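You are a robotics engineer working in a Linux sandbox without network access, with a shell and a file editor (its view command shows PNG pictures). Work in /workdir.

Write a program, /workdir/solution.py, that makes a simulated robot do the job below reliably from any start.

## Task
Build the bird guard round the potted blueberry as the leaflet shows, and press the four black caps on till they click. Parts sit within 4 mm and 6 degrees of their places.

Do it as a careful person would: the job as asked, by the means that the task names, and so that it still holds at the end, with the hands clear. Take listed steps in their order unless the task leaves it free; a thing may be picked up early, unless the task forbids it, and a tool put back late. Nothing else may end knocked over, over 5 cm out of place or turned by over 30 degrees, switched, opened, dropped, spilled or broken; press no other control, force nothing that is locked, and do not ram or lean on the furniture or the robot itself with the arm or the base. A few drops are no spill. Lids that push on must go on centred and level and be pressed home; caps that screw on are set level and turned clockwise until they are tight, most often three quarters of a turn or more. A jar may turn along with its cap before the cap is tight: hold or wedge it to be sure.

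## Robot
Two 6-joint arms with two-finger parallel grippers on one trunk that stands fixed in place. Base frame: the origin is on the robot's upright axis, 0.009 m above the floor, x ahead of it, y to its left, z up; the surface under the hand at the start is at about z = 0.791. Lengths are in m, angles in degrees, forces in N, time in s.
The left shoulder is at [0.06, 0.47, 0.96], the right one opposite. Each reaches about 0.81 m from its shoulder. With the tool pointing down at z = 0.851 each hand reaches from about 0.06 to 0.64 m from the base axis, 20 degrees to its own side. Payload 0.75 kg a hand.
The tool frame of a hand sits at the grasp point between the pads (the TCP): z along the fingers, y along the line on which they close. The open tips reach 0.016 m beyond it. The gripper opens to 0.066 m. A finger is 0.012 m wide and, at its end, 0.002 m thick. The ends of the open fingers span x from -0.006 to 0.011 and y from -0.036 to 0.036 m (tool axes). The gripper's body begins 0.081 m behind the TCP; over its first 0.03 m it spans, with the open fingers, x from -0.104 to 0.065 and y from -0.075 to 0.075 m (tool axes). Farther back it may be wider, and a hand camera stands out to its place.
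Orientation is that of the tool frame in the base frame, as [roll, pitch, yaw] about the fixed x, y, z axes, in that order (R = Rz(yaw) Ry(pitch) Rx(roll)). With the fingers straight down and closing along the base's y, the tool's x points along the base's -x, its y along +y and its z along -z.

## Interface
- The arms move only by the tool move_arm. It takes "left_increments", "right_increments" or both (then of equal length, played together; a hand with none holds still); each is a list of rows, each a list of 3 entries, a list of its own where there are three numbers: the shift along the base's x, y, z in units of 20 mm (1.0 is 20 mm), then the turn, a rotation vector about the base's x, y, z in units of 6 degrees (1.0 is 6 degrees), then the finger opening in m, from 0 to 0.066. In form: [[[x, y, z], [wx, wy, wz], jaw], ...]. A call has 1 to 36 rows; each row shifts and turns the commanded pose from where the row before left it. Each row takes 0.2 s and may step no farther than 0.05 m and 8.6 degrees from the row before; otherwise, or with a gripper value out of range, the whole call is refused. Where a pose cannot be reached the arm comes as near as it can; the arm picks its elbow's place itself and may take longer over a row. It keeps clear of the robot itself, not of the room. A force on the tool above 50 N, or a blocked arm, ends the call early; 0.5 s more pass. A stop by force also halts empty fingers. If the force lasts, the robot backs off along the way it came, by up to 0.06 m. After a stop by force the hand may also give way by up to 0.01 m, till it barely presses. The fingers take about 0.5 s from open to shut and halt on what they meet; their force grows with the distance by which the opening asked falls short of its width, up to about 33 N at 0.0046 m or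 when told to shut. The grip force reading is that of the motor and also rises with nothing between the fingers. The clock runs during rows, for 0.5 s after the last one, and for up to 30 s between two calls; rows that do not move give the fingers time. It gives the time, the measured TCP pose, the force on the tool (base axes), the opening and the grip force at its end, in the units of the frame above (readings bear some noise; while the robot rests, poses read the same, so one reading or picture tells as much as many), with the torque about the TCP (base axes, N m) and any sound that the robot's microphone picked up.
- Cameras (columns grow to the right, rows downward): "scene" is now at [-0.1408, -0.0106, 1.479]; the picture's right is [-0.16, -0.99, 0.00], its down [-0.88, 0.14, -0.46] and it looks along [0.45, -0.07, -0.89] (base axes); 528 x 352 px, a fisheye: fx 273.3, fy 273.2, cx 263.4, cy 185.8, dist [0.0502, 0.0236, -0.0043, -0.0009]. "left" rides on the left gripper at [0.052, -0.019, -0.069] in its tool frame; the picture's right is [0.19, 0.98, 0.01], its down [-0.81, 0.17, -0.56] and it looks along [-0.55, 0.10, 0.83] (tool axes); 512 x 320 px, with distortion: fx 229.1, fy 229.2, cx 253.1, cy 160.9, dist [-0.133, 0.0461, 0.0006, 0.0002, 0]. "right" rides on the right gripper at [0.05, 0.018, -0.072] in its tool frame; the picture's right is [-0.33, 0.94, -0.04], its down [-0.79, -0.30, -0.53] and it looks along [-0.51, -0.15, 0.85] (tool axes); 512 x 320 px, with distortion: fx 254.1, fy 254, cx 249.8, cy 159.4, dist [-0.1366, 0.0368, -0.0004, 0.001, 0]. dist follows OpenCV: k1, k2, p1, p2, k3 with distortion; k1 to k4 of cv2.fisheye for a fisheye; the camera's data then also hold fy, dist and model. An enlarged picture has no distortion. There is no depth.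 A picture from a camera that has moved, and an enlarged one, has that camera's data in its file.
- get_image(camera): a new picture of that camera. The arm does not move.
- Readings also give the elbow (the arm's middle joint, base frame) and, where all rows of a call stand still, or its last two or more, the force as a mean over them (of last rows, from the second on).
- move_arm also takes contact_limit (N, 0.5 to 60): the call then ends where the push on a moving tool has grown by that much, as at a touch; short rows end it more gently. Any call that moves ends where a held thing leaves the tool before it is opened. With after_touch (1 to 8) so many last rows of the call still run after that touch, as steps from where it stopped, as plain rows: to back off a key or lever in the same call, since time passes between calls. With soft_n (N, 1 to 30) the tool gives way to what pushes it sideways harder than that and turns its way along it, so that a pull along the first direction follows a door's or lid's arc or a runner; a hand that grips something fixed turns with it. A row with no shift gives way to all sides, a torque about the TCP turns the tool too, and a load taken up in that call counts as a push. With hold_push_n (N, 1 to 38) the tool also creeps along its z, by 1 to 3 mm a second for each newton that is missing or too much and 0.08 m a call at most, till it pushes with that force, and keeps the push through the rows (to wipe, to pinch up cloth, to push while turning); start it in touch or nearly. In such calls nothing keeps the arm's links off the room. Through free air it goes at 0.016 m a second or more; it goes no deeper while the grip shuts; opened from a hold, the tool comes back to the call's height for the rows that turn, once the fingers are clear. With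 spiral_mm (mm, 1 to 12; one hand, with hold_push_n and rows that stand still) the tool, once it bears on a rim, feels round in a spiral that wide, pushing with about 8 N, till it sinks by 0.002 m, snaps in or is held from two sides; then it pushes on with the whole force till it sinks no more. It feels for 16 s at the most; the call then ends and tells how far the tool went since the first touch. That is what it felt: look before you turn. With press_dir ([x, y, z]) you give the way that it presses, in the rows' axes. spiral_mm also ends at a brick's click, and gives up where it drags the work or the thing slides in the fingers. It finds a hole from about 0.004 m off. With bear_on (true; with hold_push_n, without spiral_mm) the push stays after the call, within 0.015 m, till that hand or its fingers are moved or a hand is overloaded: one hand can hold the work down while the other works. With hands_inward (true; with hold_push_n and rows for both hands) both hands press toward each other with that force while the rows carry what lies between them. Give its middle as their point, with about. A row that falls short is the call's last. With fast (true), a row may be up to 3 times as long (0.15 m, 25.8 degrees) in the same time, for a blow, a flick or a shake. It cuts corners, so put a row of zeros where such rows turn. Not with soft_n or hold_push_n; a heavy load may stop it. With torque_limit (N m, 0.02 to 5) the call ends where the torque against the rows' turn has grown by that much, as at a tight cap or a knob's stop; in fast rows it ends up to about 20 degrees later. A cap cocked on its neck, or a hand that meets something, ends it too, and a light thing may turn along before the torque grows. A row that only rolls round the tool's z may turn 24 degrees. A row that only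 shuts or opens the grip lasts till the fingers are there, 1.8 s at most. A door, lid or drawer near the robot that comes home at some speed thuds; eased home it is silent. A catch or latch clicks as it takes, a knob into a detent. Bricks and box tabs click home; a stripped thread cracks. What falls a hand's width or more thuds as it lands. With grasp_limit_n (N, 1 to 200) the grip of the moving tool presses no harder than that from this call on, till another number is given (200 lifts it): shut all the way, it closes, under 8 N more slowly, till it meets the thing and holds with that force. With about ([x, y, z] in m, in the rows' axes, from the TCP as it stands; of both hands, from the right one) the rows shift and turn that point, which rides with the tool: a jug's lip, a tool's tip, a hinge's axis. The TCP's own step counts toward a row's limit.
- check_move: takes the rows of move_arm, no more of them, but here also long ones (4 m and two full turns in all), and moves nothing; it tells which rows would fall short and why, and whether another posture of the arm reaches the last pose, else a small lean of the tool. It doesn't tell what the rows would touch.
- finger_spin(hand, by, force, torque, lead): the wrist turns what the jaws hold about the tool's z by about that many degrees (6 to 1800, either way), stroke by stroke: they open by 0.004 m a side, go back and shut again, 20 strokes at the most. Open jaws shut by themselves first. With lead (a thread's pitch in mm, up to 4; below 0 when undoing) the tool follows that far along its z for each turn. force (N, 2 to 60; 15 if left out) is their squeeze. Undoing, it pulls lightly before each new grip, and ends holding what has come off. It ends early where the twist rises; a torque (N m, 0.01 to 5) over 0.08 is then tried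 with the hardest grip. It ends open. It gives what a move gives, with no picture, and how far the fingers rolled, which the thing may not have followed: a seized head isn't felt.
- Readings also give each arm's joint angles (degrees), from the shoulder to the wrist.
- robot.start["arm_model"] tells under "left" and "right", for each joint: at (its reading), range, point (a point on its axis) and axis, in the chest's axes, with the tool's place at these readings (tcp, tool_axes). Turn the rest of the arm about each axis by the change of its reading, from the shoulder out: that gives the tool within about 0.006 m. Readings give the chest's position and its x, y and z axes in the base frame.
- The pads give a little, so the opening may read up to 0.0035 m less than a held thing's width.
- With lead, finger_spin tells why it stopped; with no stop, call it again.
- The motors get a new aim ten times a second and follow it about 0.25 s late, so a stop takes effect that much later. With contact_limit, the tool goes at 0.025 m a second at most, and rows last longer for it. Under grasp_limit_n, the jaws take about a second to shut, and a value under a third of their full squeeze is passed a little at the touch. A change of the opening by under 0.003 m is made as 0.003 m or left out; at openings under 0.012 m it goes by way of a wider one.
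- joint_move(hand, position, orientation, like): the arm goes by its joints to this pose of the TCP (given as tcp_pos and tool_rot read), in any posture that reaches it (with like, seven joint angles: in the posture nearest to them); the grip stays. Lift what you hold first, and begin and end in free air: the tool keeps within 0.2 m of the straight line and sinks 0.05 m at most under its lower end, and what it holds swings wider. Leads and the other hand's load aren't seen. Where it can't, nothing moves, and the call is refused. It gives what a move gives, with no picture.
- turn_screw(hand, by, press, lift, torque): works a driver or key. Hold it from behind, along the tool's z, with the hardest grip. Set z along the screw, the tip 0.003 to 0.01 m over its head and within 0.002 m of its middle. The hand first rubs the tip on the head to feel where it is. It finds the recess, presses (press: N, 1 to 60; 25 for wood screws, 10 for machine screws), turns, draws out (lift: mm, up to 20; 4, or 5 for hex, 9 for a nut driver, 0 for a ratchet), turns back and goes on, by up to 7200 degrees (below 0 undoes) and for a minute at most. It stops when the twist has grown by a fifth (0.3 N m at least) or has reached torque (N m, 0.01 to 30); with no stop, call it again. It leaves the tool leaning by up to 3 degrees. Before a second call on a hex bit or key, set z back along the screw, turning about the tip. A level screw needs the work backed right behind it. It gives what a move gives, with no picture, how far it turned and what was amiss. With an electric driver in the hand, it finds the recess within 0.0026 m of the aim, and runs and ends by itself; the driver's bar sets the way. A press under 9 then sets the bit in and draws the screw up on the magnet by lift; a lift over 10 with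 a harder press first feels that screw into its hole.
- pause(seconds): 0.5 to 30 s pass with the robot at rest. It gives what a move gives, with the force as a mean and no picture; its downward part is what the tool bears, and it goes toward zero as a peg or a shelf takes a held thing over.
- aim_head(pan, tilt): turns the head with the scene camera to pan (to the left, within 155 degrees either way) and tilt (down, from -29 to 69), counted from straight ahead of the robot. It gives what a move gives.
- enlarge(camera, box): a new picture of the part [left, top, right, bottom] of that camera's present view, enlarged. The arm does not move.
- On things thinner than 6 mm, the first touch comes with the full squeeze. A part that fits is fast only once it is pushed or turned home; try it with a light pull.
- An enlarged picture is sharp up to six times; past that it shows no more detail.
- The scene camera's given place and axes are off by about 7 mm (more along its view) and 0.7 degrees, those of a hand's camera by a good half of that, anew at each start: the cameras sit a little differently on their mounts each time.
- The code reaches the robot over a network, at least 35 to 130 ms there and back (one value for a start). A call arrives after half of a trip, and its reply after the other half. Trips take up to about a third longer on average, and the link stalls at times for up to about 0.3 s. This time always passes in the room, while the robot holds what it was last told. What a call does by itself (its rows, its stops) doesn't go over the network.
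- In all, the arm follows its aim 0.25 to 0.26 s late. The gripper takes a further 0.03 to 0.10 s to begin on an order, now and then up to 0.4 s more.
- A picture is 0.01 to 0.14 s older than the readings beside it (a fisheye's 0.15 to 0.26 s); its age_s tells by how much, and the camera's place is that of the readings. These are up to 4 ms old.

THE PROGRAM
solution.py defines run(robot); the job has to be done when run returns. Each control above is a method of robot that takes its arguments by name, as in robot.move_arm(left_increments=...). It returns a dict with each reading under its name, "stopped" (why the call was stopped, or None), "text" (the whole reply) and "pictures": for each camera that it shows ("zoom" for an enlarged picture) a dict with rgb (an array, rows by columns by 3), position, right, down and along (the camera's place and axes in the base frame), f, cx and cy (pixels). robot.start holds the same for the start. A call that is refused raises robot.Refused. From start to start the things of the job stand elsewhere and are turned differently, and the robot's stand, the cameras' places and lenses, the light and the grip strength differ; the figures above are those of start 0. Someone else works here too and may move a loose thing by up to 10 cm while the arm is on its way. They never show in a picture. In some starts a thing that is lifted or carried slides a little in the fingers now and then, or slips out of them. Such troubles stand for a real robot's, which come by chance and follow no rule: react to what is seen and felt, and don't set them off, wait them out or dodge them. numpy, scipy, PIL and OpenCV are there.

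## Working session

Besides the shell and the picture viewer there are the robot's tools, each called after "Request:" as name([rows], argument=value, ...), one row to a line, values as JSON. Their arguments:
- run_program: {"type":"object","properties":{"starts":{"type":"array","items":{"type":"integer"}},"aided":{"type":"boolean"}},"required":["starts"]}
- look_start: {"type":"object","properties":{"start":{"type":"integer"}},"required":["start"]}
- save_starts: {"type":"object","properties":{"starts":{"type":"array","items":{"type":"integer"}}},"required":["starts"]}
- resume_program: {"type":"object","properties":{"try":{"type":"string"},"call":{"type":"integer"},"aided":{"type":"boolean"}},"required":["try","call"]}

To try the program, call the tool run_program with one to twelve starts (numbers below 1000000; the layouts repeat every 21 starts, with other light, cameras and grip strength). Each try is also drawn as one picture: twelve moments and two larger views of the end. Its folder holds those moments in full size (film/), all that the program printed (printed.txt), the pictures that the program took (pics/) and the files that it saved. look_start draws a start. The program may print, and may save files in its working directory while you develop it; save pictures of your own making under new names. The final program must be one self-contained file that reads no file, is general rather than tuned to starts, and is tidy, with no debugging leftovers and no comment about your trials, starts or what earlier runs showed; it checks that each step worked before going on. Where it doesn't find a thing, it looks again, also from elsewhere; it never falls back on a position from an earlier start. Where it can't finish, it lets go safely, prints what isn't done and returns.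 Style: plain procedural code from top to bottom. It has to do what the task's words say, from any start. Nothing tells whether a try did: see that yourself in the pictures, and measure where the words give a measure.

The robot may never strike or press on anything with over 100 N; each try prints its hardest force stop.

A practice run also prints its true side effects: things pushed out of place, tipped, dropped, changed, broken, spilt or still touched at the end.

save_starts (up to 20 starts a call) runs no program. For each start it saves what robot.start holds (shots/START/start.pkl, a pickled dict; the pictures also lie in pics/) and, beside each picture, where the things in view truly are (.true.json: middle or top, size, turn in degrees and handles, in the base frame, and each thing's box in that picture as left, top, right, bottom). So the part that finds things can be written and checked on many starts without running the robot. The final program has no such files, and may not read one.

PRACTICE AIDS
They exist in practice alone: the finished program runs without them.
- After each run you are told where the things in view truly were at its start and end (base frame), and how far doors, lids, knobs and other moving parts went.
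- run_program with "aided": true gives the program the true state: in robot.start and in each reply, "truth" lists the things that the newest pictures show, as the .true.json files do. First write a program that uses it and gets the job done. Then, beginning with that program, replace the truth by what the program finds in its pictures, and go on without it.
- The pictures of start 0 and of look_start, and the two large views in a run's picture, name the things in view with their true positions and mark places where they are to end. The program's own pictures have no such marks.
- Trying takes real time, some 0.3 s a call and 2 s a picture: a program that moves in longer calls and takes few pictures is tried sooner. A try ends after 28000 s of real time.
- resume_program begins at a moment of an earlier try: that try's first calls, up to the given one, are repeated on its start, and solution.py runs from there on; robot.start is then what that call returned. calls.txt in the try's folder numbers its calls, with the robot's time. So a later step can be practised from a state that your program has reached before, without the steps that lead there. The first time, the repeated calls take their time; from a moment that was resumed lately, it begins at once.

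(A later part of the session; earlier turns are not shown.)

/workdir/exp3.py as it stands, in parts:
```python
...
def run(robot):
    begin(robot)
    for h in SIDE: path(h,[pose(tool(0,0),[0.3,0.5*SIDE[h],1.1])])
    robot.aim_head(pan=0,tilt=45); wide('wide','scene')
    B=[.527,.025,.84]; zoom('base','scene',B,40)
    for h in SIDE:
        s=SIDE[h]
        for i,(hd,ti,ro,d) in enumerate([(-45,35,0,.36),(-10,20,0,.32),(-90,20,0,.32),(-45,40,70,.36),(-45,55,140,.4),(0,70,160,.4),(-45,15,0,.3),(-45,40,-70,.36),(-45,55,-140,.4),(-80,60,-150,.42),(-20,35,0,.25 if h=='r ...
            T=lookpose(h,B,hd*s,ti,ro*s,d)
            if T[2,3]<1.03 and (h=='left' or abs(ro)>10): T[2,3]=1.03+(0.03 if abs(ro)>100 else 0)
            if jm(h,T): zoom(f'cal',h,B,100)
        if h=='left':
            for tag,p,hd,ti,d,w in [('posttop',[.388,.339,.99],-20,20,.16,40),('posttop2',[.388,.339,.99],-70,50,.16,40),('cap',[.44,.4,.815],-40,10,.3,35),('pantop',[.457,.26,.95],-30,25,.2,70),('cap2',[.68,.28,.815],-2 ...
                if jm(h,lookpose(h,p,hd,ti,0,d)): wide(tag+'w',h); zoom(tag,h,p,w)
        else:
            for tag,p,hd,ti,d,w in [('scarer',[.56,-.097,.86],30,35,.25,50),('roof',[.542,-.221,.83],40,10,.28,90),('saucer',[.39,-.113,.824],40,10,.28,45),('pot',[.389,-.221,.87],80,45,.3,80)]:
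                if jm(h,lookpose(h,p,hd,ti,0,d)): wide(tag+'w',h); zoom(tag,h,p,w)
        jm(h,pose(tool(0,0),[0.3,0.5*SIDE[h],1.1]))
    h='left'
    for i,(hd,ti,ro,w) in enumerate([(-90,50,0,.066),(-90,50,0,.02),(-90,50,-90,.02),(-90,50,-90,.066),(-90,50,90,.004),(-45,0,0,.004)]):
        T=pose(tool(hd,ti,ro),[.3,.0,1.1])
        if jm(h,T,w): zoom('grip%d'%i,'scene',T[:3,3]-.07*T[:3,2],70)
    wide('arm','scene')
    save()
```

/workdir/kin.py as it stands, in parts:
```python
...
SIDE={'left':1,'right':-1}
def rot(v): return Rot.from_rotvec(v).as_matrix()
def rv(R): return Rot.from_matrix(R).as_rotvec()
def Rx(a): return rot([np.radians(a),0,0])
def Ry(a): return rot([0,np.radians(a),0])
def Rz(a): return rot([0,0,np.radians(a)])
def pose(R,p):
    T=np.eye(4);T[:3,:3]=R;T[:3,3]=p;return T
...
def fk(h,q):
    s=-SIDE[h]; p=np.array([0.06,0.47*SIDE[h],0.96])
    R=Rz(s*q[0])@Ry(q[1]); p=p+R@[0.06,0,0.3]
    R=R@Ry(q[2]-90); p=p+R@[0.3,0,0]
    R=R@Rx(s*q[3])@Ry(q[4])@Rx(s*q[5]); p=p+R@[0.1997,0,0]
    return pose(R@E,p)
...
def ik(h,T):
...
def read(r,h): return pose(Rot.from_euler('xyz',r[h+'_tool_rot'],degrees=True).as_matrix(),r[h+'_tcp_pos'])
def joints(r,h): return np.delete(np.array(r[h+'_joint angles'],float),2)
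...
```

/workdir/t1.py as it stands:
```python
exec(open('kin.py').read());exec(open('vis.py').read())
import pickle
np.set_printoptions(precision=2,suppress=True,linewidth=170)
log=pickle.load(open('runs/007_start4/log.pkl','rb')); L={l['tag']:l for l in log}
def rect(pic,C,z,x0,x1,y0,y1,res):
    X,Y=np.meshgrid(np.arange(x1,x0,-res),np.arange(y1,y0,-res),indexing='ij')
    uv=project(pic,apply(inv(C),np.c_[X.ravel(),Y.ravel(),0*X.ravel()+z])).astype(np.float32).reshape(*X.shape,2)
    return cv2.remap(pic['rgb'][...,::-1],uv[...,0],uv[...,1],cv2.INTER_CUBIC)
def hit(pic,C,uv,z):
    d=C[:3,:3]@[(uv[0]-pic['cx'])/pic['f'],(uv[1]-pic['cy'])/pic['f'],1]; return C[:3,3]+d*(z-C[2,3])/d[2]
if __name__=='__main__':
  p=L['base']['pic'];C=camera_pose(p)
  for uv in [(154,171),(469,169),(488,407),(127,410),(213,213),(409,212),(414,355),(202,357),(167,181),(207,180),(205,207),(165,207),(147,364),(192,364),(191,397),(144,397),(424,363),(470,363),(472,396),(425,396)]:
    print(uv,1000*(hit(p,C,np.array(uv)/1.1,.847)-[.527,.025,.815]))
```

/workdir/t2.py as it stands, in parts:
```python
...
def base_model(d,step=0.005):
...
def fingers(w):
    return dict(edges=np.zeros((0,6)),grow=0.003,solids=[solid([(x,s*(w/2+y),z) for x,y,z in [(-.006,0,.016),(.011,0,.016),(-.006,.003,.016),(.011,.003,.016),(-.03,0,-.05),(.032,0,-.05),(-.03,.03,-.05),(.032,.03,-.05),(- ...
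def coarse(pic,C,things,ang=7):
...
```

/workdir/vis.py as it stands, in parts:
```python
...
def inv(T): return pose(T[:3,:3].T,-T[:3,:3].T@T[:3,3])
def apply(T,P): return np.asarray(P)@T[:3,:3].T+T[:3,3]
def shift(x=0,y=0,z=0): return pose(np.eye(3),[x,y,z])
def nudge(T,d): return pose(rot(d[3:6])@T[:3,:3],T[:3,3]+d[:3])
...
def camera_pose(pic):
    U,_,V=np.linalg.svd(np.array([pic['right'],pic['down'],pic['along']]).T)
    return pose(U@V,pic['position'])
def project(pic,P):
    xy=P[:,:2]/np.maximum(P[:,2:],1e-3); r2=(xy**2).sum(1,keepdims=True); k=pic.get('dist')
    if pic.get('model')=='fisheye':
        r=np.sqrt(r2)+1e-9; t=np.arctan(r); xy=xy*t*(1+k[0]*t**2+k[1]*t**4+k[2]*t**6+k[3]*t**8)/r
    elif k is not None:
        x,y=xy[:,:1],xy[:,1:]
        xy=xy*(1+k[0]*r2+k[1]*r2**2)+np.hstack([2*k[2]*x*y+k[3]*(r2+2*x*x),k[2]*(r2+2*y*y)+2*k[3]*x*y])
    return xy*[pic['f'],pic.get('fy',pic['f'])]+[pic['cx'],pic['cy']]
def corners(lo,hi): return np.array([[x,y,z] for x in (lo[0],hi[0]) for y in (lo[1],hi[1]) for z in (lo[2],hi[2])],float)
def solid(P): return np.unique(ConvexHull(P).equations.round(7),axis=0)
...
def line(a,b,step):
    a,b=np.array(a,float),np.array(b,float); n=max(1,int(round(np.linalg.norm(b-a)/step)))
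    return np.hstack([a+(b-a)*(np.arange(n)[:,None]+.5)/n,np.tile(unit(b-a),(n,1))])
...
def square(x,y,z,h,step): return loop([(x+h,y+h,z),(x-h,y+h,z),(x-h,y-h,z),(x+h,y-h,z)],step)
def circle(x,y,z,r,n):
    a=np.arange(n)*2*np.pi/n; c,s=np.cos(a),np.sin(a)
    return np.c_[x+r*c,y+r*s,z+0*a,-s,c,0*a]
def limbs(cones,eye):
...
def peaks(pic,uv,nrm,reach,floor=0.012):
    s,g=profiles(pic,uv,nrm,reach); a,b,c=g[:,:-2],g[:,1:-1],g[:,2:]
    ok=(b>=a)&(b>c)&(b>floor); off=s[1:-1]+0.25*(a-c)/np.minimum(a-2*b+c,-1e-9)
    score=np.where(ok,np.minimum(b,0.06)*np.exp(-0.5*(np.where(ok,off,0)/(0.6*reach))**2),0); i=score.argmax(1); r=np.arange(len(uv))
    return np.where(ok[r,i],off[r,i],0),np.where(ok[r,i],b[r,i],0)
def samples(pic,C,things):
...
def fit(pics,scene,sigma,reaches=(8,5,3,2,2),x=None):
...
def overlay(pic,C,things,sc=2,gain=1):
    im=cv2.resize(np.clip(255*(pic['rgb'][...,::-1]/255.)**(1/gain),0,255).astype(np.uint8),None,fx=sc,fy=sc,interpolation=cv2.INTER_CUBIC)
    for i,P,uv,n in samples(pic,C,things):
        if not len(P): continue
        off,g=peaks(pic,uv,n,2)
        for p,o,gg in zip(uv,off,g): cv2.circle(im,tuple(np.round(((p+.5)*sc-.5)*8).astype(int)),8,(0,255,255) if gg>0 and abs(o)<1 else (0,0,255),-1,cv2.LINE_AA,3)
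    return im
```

```bash
cd /workdir && cat > t4.py <<'EOF'
exec(open('t2.py').read().rsplit("if __name__",1)[0])
from scipy.optimize import least_squares
log=pickle.load(open('runs/009_start4/log.pkl','rb'));L={l['tag']:l for l in log}
D0=np.array([90.7,54.5,70.6,11.8,32,6,32,39.5,6])/1000
M0=base_model(D0);V=[]
for l in log:
    if l['tag'] not in('cal','base'): continue
    h=l['cam'];p=l['pic'];C=camera_pose(p)
    if h=='scene': C1=C.copy();C1[:3,3]+=[.006,.007,0];Fg=dict(solids=[]);X=np.eye(4)
    else: T=read(l['state'],h);X=inv(T)@C;Fg=fingers(.066); C1=coarse(p,C,[(M0,B,1),(Fg,T,0)])
    if C1 is None: continue
    x,info=fit([p],lambda x:[(nudge(C1,x),[(M0,B,1),(Fg,nudge(C1,x)@inv(X),0)])],[.02]*3+[.06]*3,(10,6,4,3,2,2))
    V.append([l,nudge(C1,x),Fg,X]); print(h,round(info['share'],2),info['n'],end='; ')
# dims by residual regression
for it in range(3):
    M0=base_model(D0); dE=[(base_model(D0+1e-7*e)['edges'][:,:3]-M0['edges'][:,:3])/1e-7 for e in np.eye(9)]; dE=np.array(dE)
    obs=[]
    for l,C,Fg,X in V:
        (i,P,uv,n),=samples(l['pic'],C,[(M0,B,1),(Fg,C@inv(X),0)]); off,g=peaks(l['pic'],uv,n,3); k=g>0.03
        idx=[np.abs(M0['edges'][:,:3]-a).sum(1).argmin() for a in P[k]]
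        obs.append((P[k],dE[:,idx],(uv+n*off[:,None])[k],n[k]))
    def res(x):
        return np.concatenate([((project(v[0]['pic'],apply(inv(nudge(v[1],x[9+6*i:15+6*i]))@B,P+np.tensordot(x[:9],d,1)))-t)*n).sum(1) for i,(v,(P,d,t,n)) in enumerate(zip(V,obs))]+[x[2:3]*1e7])
    s=least_squares(res,np.zeros(9+6*len(V)),loss='soft_l1',f_scale=.3,x_scale=1e-3)
    D0=D0+s.x[:9]
    for i,v in enumerate(V): v[1]=nudge(v[1],s.x[9+6*i:15+6*i])
    print(D0*1000, D0*70/D0[2],np.median(np.abs(s.fun)))
J=s.jac; Hs=[(J.T@J)[9+6*i:15+6*i,9+6*i:15+6*i] for i in range(len(V))]
pickle.dump([(v[0]['cam'],v[0]['state'],camera_pose(v[0]['pic']),v[1],H) for v,H in zip(V,Hs)],open('cal4.pkl','wb'))
EOF
python3 t4.py
cat > t5.py <<'EOF'
exec(open('kin.py').read());exec(open('vis.py').read())
import pickle
from scipy.optimize import least_squares
np.set_printoptions(precision=2,suppress=True,linewidth=170)
def torques(h,q):
    s=-SIDE[h]; p0=np.zeros(3); R1=Rz(s*q[0])@Ry(q[1]); p1=R1@[.06,0,.3]; R2=R1@Ry(q[2]-90); p2=p1+R2@[.3,0,0]; R3=R2@Rx(s*q[3]); R4=R3@Ry(q[4]); R=R4@Rx(s*q[5])@E
    m=[(.8,R1@[.02,0,.2]),(.73,p1+R2@[.19,0,0]),(.72,p2+R@[-.02,0,.095])]
    ax=[(np.array([0,0,1.]),p0,0),(R1[:,1],p0,0),(R2[:,1],p1,1),(s*R2[:,0],p2,2),(R3[:,1],p2,2),(s*R4[:,0],p2,2)]
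    return np.array([sum(a@np.cross(c-p,[0,0,-9.81*k]) for k,c in m[i:]) for a,p,i in ax])
def qread(st,h):
    q=joints(st,h);Q=ik(h,read(st,h)); return min(Q,key=lambda a:np.abs(a-q).sum())
if __name__=='__main__':
  D=pickle.load(open('cal4.pkl','rb'))
  c=D[0];print('scene err',1000*(c[3]-c[2])[:3,3],np.degrees(rv(c[3][:3,:3]@c[2][:3,:3].T)))
  D=[(h,qread(st,h),inv(read(st,h))@C,Ct,H) for h,st,C,Ct,H in D[1:]]
  B0=np.array([.527,.025,.815])
  for name,sc,sb in(('offset',1e-6,1e-6),('flex',1,1e-6),('lash',1e-6,1),('both',1,1)):
    sig=np.r_[[1,1,1,3,3,4],np.array([.01,.2,.3,1.5,1.5,3])*sc,np.array([.01,.3,.3,.5,.5,.5])*sb,[.003]*3,[.005]*3]
    sig=np.r_[sig,sig,[.0004]*3,.003,.005]
    def errs(x):
        x=x*sig;out=[]
        for h,q,X,Ct,H in D:
            y=x[:24] if h=='left' else x[24:48]; t=torques(h,q)
            C=fk(h,q+y[:6]+y[6:12]*t+y[12:18]*np.tanh(t/.02))@nudge(X,y[18:])
            Rw=rot([0,0,x[52]]);C=pose(Rw@C[:3,:3],B0+Rw@(C[:3,3]-B0-x[48:51])*(1+x[51]))
            out.append(np.r_[(C-Ct)[:3,3],rv(C[:3,:3]@Ct[:3,:3].T)])
        return out
    Ws=[np.linalg.cholesky(np.linalg.inv(np.linalg.inv(d[4])+np.diag([.0004]*3+[.002]*3)**2)).T for d in D]
    s=least_squares(lambda x:np.concatenate([W@e for W,e in zip(Ws,errs(x))]+[x]),np.zeros(53))
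    e=np.array(errs(s.x)); print(name,s.cost,'rms mm',1000*e[:,:3].std(0),'deg',np.degrees(e[:,3:].std(0)))
    x=s.x*sig
    for y in (x[:24],x[24:48]): print('   ',y[:6],y[6:12],y[12:18],1000*y[18:21],np.degrees(y[21:]))
  pickle.dump(x,open('calx4.pkl','wb'));print(x[48:]*1000)
EOF
python3 t5.py
```

```text
scene 0.85 570; left 0.89 595; left 0.94 577; left 0.88 594; left 0.89 595; left 0.89 529; left 0.9 554; left 0.93 578; left 0.95 591; left 0.88 572; left 0.95 550; right 0.92 542; right 0.92 496; right 0.92 555; right 0.91 569; right 0.94 540; right 0.87 593; right 0.89 464; [90.36 54.65 70.6  11.42 31.1   4.97 31.63 40.26  5.2 ] [89.6  54.18 70.   11.33 30.84  4.93 31.36 39.91  5.16] 0.14857327242721882
[90.36 54.64 70.6  11.42 31.09  5.03 31.47 40.3   4.99] [89.59 54.17 70.   11.32 30.82  4.98 31.2  39.95  4.95] 0.13570851451509258
[90.36 54.63 70.6  11.42 31.09  5.07 31.38 40.3   4.92] [89.59 54.17 70.   11.32 30.83  5.03 31.12 39.96  4.88] 0.13153647586077105
scene err [  1.14   3.41 -10.63] [ 0.46 -0.62 -0.15]
offset 47.732725373919386 rms mm [0.56 0.53 0.86] deg [0.07 0.16 0.12]
    [ 0.53  0.15 -0.38 -1.64  0.02  6.62] [ 0.  0.  0.  0. -0.  0.] [-0.  0. -0.  0. -0. -0.] [-0.17 -5.29 -2.65] [0.12 0.09 0.01]
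    [-0.37 -0.71  0.69  2.1  -2.4   0.84] [-0.  0. -0.  0. -0. -0.] [-0.  0.  0.  0. -0. -0.] [ 2.24 -0.58  3.52] [-0.16 -0.25  0.01]
flex 36.701827629843976 rms mm [0.47 0.63 0.81] deg [0.1 0.1 0.1]
    [ 0.56  0.17 -0.07 -1.64 -0.02  6.62] [ 0.   -0.   -0.08  0.02  0.13 -0.24] [-0. -0. -0. -0.  0.  0.] [-0.2  -5.29 -2.22] [0.12 0.09 0.01]
    [-0.37 -0.94 -0.36  2.02 -2.35  0.92] [ 0.    0.02  0.32  0.55 -0.38 -1.41] [-0. -0. -0.  0.  0. -0.] [ 2.01 -0.61  4.05] [-0.18 -0.25  0.01]
lash 38.67064472614497 rms mm [0.5  0.61 0.82] deg [0.1  0.11 0.1 ]
    [ 0.55  0.14 -0.33 -1.64 -0.    6.63] [ 0.  0. -0.  0. -0.  0.] [ 0.    0.01 -0.03  0.01  0.01 -0.02] [-0.26 -5.3  -2.06] [0.12 0.08 0.01]
    [-0.38 -0.71  0.74  2.1  -2.42  0.84] [ 0. -0.  0.  0.  0.  0.] [-0.   -0.06  0.07  0.16 -0.06 -0.21] [ 2.09 -0.62  4.13] [-0.15 -0.27  0.01]
both 35.52363324550444 rms mm [0.47 0.65 0.79] deg [0.11 0.1  0.09]
    [ 0.56  0.16 -0.01 -1.64 -0.03  6.62] [-0.   -0.   -0.1  -0.04  0.22 -0.01] [-0.    0.01 -0.    0.02 -0.03 -0.03] [-0.21 -5.3  -2.12] [0.12 0.09 0.01]
    [-0.37 -0.86 -0.19  2.04 -2.27  0.91] [ 0.    0.02  0.29  0.38 -0.95  1.19] [ 0.   -0.08 -0.02  0.05  0.14 -0.23] [ 1.97 -0.57  4.12] [-0.18 -0.26  0.01]
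[ 0.88  0.35  0.59 -3.58 -3.18]
```

```bash
cd /workdir
cat > t6.py <<'EOF'
exec(open('t5.py').read().split("if __name__")[0])
log=pickle.load(open('runs/009_start4/log.pkl','rb'));L={l['tag']:l for l in log}
x=pickle.load(open('calx4.pkl','rb'));B0=np.array([.527,.025,.815]);c=pickle.load(open('cal4.pkl','rb'))[0]
def toW(C):
    Rw=rot([0,0,x[52]]);return pose(Rw@C[:3,:3],B0+Rw@(C[:3,3]-B0-x[48:51])*(1+x[51]))
def hand(st,h):
    y=x[:24] if h=='left' else x[24:48];q=qread(st,h); t=torques(h,q)
    return fk(h,q+y[:6]+y[6:12]*t+y[12:18]*np.tanh(t/.02))
def cam(l):
    h=l['cam']
    if h=='scene': return c[3]
    y=x[:24] if h=='left' else x[24:48]
    return toW(hand(l['state'],h)@nudge(inv(read(l['state'],h))@camera_pose(l['pic']),y[18:]))
def ortho(l,T,u0,u1,v0,v1,res,grid=10,gain=1.6):
    "picture resampled on the plane spanned by T's x (right) and y (up); mm"
    U,V=np.meshgrid(np.arange(u0,u1,res),np.arange(v1,v0,-res))
    uv=project(l['pic'],apply(inv(cam(l))@T,np.c_[U.ravel(),V.ravel(),0*U.ravel()]/1000)).astype(np.float32).reshape(*U.shape,2)
    im=cv2.remap(l['pic']['rgb'][...,::-1].copy(),uv[...,0],uv[...,1],cv2.INTER_CUBIC); im=(255*(im/255.)**(1/gain)).astype(np.uint8); o=im.copy()
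    for u in range(int(np.ceil(u0/grid))*grid,u1,grid): a=int(round((u-u0)/res)); cv2.line(o,(a,0),(a,9999),(0,255,255)); cv2.putText(im,str(u),(a+1,10),0,.33,(0,0,255));cv2.putText(o,str(u),(a+1,10),0,.33,(0,0,255))
    for v in range(int(np.ceil(v0/grid))*grid,v1,grid): a=int(round((v1-v)/res)); cv2.line(o,(0,a),(9999,a),(0,255,255)); cv2.putText(im,str(v),(1,a-1),0,.33,(0,0,255));cv2.putText(o,str(v),(1,a-1),0,.33,(0,0,255))
    return cv2.addWeighted(im,.75,o,.25,0)
def tile(ims,cols):
    H=max(i.shape[0] for i in ims);W=max(i.shape[1] for i in ims);rows=[]
    for r in range(0,len(ims),cols):
        row=np.zeros((max(i.shape[0] for i in ims[r:r+cols]),W*cols,3),np.uint8)
        for k,i in enumerate(ims[r:r+cols]): row[:i.shape[0],k*W:k*W+i.shape[1]]=i
        rows.append(row)
    return np.vstack(rows)
if __name__=='__main__':
  print(list(L))
  cv2.imwrite('v/a.png',tile([(255*(L[t]['pic']['rgb'][::-1,::-1,::-1]/255.)**.7).astype(np.uint8) for t in ['posttop','posttop2','cap','pantop','cap2','scarer','roof','saucer','pot'] if t in L],3))
  ims=[]
  for t,kind,off in [('grip1','xz',-.01),('grip2','yz',0),('grip3','yz',0),('grip4','yz',0)]:
    T=toW(hand(L[t]['state'],'left')); e=apply(inv(T),c[3][:3,3]); print(t,e)
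    P=pose(np.array([[0,0,1],[1,0,0],[0,1,0.]]).T,[0,np.sign(e[1])*.01,0]) if kind=='xz' else pose(np.array([[0,0,1],[0,1,0],[-1,0,0.]]).T,[0,0,0])
    ims.append(ortho(L[t],T@P,-240,30,-120,90,.33,gain=2.2))
  cv2.imwrite('v/b.png',tile(ims,2))
EOF
python3 t6.py
```

```text
['move', 'wide', 'base', 'cal', 'posttopw', 'posttop', 'posttop2w', 'posttop2', 'capw', 'cap', 'pantopw', 'pantop', 'cap2w', 'cap2', 'scarerw', 'scarer', 'roofw', 'roof', 'saucerw', 'saucer', 'potw', 'pot', 'grip0', 'grip1', 'grip2', 'grip3', 'grip4', 'arm']
grip1 [-0.26 -0.44 -0.26]
grip2 [ 0.44 -0.26 -0.27]
grip3 [ 0.44 -0.25 -0.27]
grip4 [-0.45  0.25 -0.26]
```

View /workdir/v/a.png

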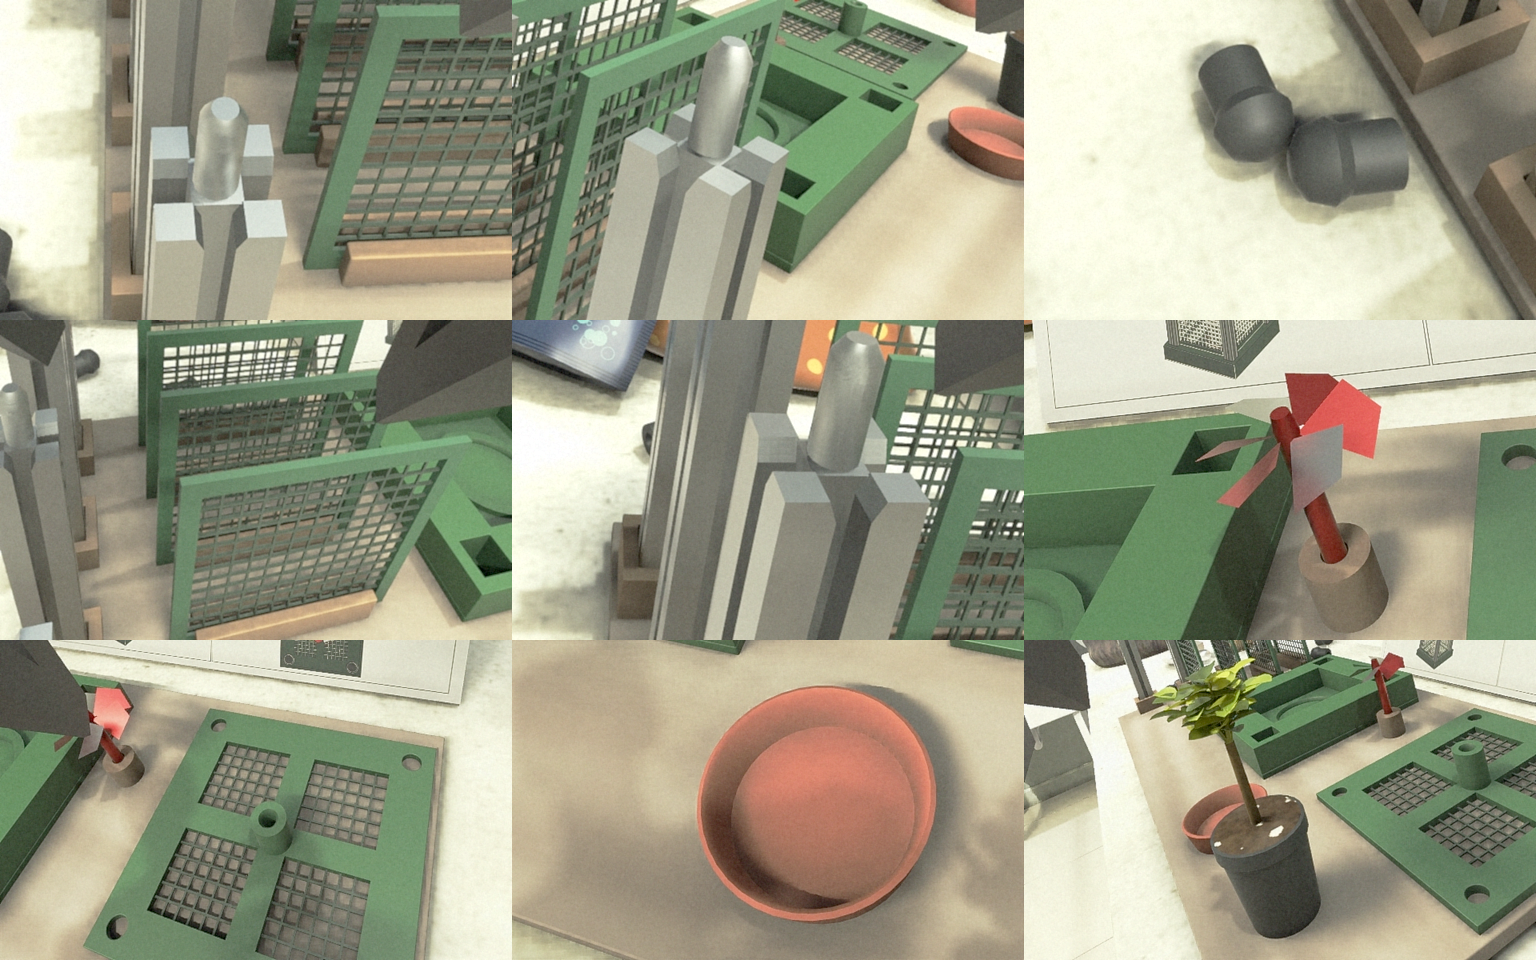

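View /workdir/v/b.png

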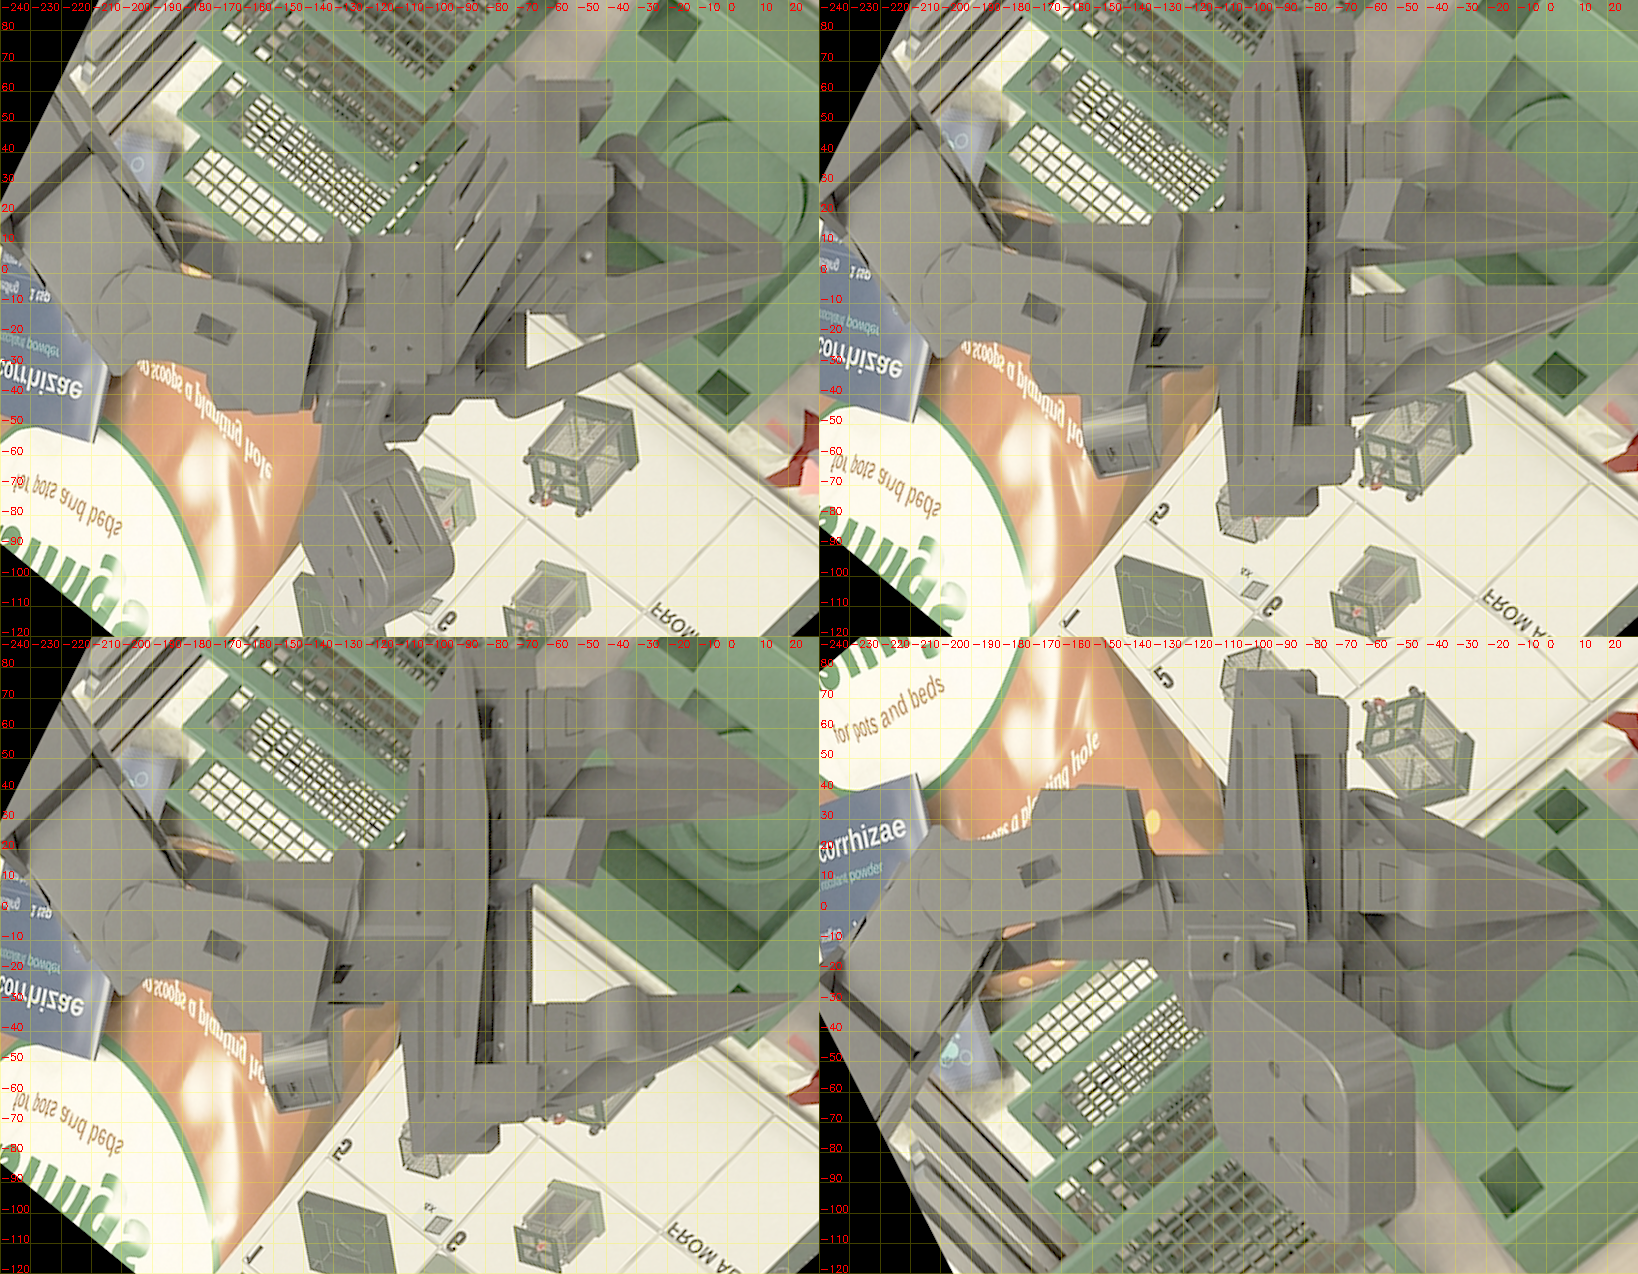

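```bash
cd /workdir && cat > t7.py <<'EOF'
exec(open('t6.py').read().rsplit("if __name__",1)[0])
L1={l['tag']:l for l in pickle.load(open('runs/007_start4/log.pkl','rb'))}
for l in L1.values(): l['cam']='scene'
def lathe(prof,n=16): return solid([(r*np.cos(a),r*np.sin(a),z) for r,z in prof for a in np.arange(n)*2*np.pi/n])
def ln(a,b,n): return line(a,b,np.linalg.norm(np.subtract(a,b))/n)
def sq(x,y,z,h,n): return square(x,y,z,h,2*h/n)
def four(E): return np.vstack([np.hstack([E[:,:3]@Rz(90*i).T,E[:,3:]@Rz(90*i).T]) for i in range(4)])
def post(d):
    h,g,m,S,ch,r,r2,z1,z2=d
    E=[ln((h,h,.025),(h,h,S),30),ln((h,g,.025),(h,g,S-ch),30),ln((g,h,.025),(g,h,S-ch),30),sq((h+m)/2,(h+m)/2,S,(h-m)/2,3),ln((h,g,S-ch),(h,m,S),2),ln((g,h,S-ch),(m,h,S),2)]
    return dict(edges=np.vstack([four(np.vstack(E)),circle(0,0,z2,r2,10)]),cones=[(r,S,r,z1,8),(r,z1,r2,z2,3)],solids=[solid(corners([-h,-h,0],[h,h,S])),lathe([(r,S),(r,z1),(r2,z2)])])
def cap(d):
    r,z0,R,z1,r2,z2,H,rh=d
    return dict(edges=np.vstack([circle(0,0,0,r,24),circle(0,0,z0,r,24),circle(0,0,z1,R,24)]),cones=[(r,0,r,z0,8),(r,z0,R,z1,2),(R,z1,r2,z2,4),(r2,z2,0,H,4)],solids=[lathe([(r,0),(r,z0)]),lathe([(r,z0),(R,z1),(r2,z2),(0,H)])])
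def saucer(d):
    r,R,H,Ri,ri,F=d
    return dict(edges=np.vstack([circle(0,0,0,r,40),circle(0,0,H,R,40),circle(0,0,H,Ri,40),circle(0,0,F,ri,40)]),solids=[solid([Rz(18*i+a)@[rr,0,z] for a in(0,18) for rr,z in((r,0),(R,H),(Ri*1.015,H),(ri*1.015,F))]) for i in range(20)]+[lathe([(r,0),(r,F)])])
def pot(d):
    r,r1,z1,R,H,Ri=d
    return dict(edges=np.vstack([circle(0,0,0,r,40),circle(0,0,H,R,40),circle(0,0,H,Ri,40),circle(0,0,z1,R,40)]),cones=[(r,0,r1,z1,12),(R,z1,R,H,3)],solids=[lathe([(r,0),(r1,z1)],32),lathe([(R,z1),(R,H)],32)])
def roof(d):
    o,t,c_,rh,w0,w1,rb,H,ri=d
    return dict(edges=np.vstack([sq(0,0,0,o,25),sq(0,0,t,o,25),four(np.vstack([circle(c_,c_,t,rh,14),sq((w0+w1)/2,(w0+w1)/2,t,(w1-w0)/2,6)])),circle(0,0,H,rb,20),circle(0,0,H,ri,12)]),cones=[(rb,t,rb,H,8)],solids=[solid(corners([-o,-o,0],[o,o,t])),lathe([(rb,t),(rb,H)])])
def scarer(d):
    r,H,rh,hh,ri=d
    return dict(edges=np.vstack([circle(0,0,H,r,12),circle(0,0,0,rh,20),circle(0,0,hh,rh,20),circle(0,0,hh,ri,12)]),cones=[(r,hh,r,.05,12),(rh,0,rh,hh,6)],solids=[lathe([(r,0),(r,H)]),lathe([(rh,0),(rh,hh)])])
def panel(d):
    w,t,H,b,b2=d
    E=[ln((s*t,y0,z0),(s*t,y1,z1),20) for s in(1,-1) for y0,z0,y1,z1 in [(w,0,w,H),(-w,0,-w,H),(-w,H,w,H),(w-b,.02,w-b,H-b2),(b-w,.02,b-w,H-b2),(b-w,H-b2,w-b,H-b2)]]
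    return dict(edges=np.vstack(E),solids=[solid(corners([-t,-w,0],[t,w,H]))])
def fitdims(fn,d,ls,T,sig,reaches=(12,8,5,3,2,2)):
    d=np.array(d)/1000;nd=len(d);x=np.r_[d,np.zeros(6+3*len(ls))];x0=x.copy();sg=np.r_[[.003]*nd,sig,[.004]*3*len(ls)];Cs=[cam(l) for l in ls]
    def geo(x,v):
        M=fn(x[:nd]);U=nudge(T,x[nd:nd+6]);C=nudge(Cs[v],np.r_[0,0,0,x[nd+6+3*v:nd+9+3*v]])
        return M,U,C,np.vstack([M['edges'],limbs(M.get('cones',[]),apply(inv(U),C[:3,3]))])[:,:3]
    for it,reach in enumerate(reaches):
        obs=[]
        for v,l in enumerate(ls):
            M,U,C,E=geo(x,v);(i,P,uv,n),=samples(l['pic'],C,[(M,U,1)]);off,g=peaks(l['pic'],uv,n,reach if l['cam']!='scene' else min(reach,4));k=g>.015
            obs.append(([np.abs(E-a).sum(1).argmin() for a in P[k]],(uv+n*off[:,None])[k],n[k]))
        def res(x):
            o=[]
            for v,(idx,t,n) in enumerate(obs): M,U,C,E=geo(x,v);o.append(((project(ls[v]['pic'],apply(inv(C)@U,E[idx]))-t)*n).sum(1))
            return np.concatenate(o)
        r=res(x);J=np.array([(res(x+1e-3*s*e)-r)/1e-3 for s,e in zip(sg,np.eye(len(x)))]).T;dd=np.zeros(len(x))
        if it<1: J[:,:nd]=0
        for cc in np.geomspace(reach/1.5,max(.5,reach/6),8):
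            w=1/(1+((r+J@dd)/cc)**2)**2;dd=-np.linalg.solve(J.T@(J*w[:,None])+np.eye(len(x)),J.T@(w*r)+(x-x0)/sg)
        x=x+dd*sg
    print(fn.__name__,(x[:nd]*1000/1.0086).round(1),'pose',nudge(T,x[nd:nd+6])[:3,3]*1000,np.degrees(x[nd+3:nd+6]),'share',(np.abs(r+J@dd)<1).mean().round(2))
    out=[]
    for v,l in enumerate(ls):
        M,U,C,E=geo(x,v);im=overlay(l['pic'],C,[(M,U,1)],2,1.5);uv=2*samples(l['pic'],C,[(M,U,1)])[0][2];a=np.maximum(uv.min(0)-25,0).astype(int);b=(uv.max(0)+25).astype(int);im=im[a[1]:b[1],a[0]:b[0]];f=400/max(im.shape);out.append(cv2.resize(im,None,fx=f,fy=f,interpolation=cv2.INTER_AREA))
    return out
if __name__=='__main__':
  flat=[.002,.002,.0003,.002,.002,.01];ims=[]
  ims+=fitdims(post,[11.3,2.8,4.7,171,4,4,2.3,186,191],[L['posttop'],L['posttop2'],L1['p0']],shift(.388,.339,.815),[.002,.002,.0001,.004,.004,.02])[:2]
  ims+=fitdims(saucer,[29,34.3,18,32.3,27.5,3],[L['saucer'],L1['sau']],shift(.39,-.113,.815),flat)
  ims+=fitdims(pot,[22,26,47,27,56,25],[L['pot'],L1['pot']],shift(.39,-.222,.815),flat)
  ims+=fitdims(roof,[85,5,70.6,6.3,8.5,52,10,32,4.7],[L['roof'],L['pot'],L1['roof']],shift(.542,-.221,.815),flat)[:1]
  ims+=fitdims(scarer,[3.6,70,10.5,20,4.7],[L['scarer'],L1['sca']],shift(.56,-.097,.815),flat)
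  ims+=fitdims(panel,[64.8,2,142,9,9],[L['pantop'],L1['pan']],pose(Ry(-1),[.458,.222,.815]),[.002,.002,.0003,.002,.02,.02])
  R=Rz(85)@Ry(84)
  ims+=fitdims(cap,[10.5,15,12.8,19,9,27,32,4],[L['cap']],pose(R,np.array([.43,.387,.8145])-.016*R[:,2]),[.002,.002,.0002,.03,.03,.1])
  cv2.imwrite('v/a.png',tile(ims,4))
EOF
python3 t7.py
```

```text
post [ 11.2   2.7   4.4 167.6   3.8   4.2   2.3 185.1 188.1] pose [389.76 338.6  815.  ] [-0.03 -0.02  0.05] share 0.9
saucer [29.5 34.  17.8 32.6 27.   4.4] pose [ 390.6  -112.84  815.01] [ 0.   -0.01 -0.  ] share 0.88
pot [20.3 25.2 47.7 26.9 56.  24.9] pose [ 390.77 -219.84  815.07] [-0.02  0.03 -0.  ] share 0.9
roof [84.1  5.1 70.1  5.9  8.5 51.6 10.2 31.5  5.4] pose [ 542.46 -218.59  815.31] [-0.05  0.04  0.06] share 0.91
scarer [ 3.6 69.4 11.2 20.6  4.4] pose [560.82 -96.36 815.03] [ 0.02  0.01 -0.  ] share 0.92
panel [ 63.9   1.9 139.5   8.4   9.4] pose [459.26 221.49 814.99] [ 0.01 -0.27 -0.02] share 0.91
cap [10.1 12.1 13.2 17.3  8.2 25.3 30.6  4. ] pose [428.67 371.84 812.82] [ 0.85 -0.05 -6.74] share 0.77
```

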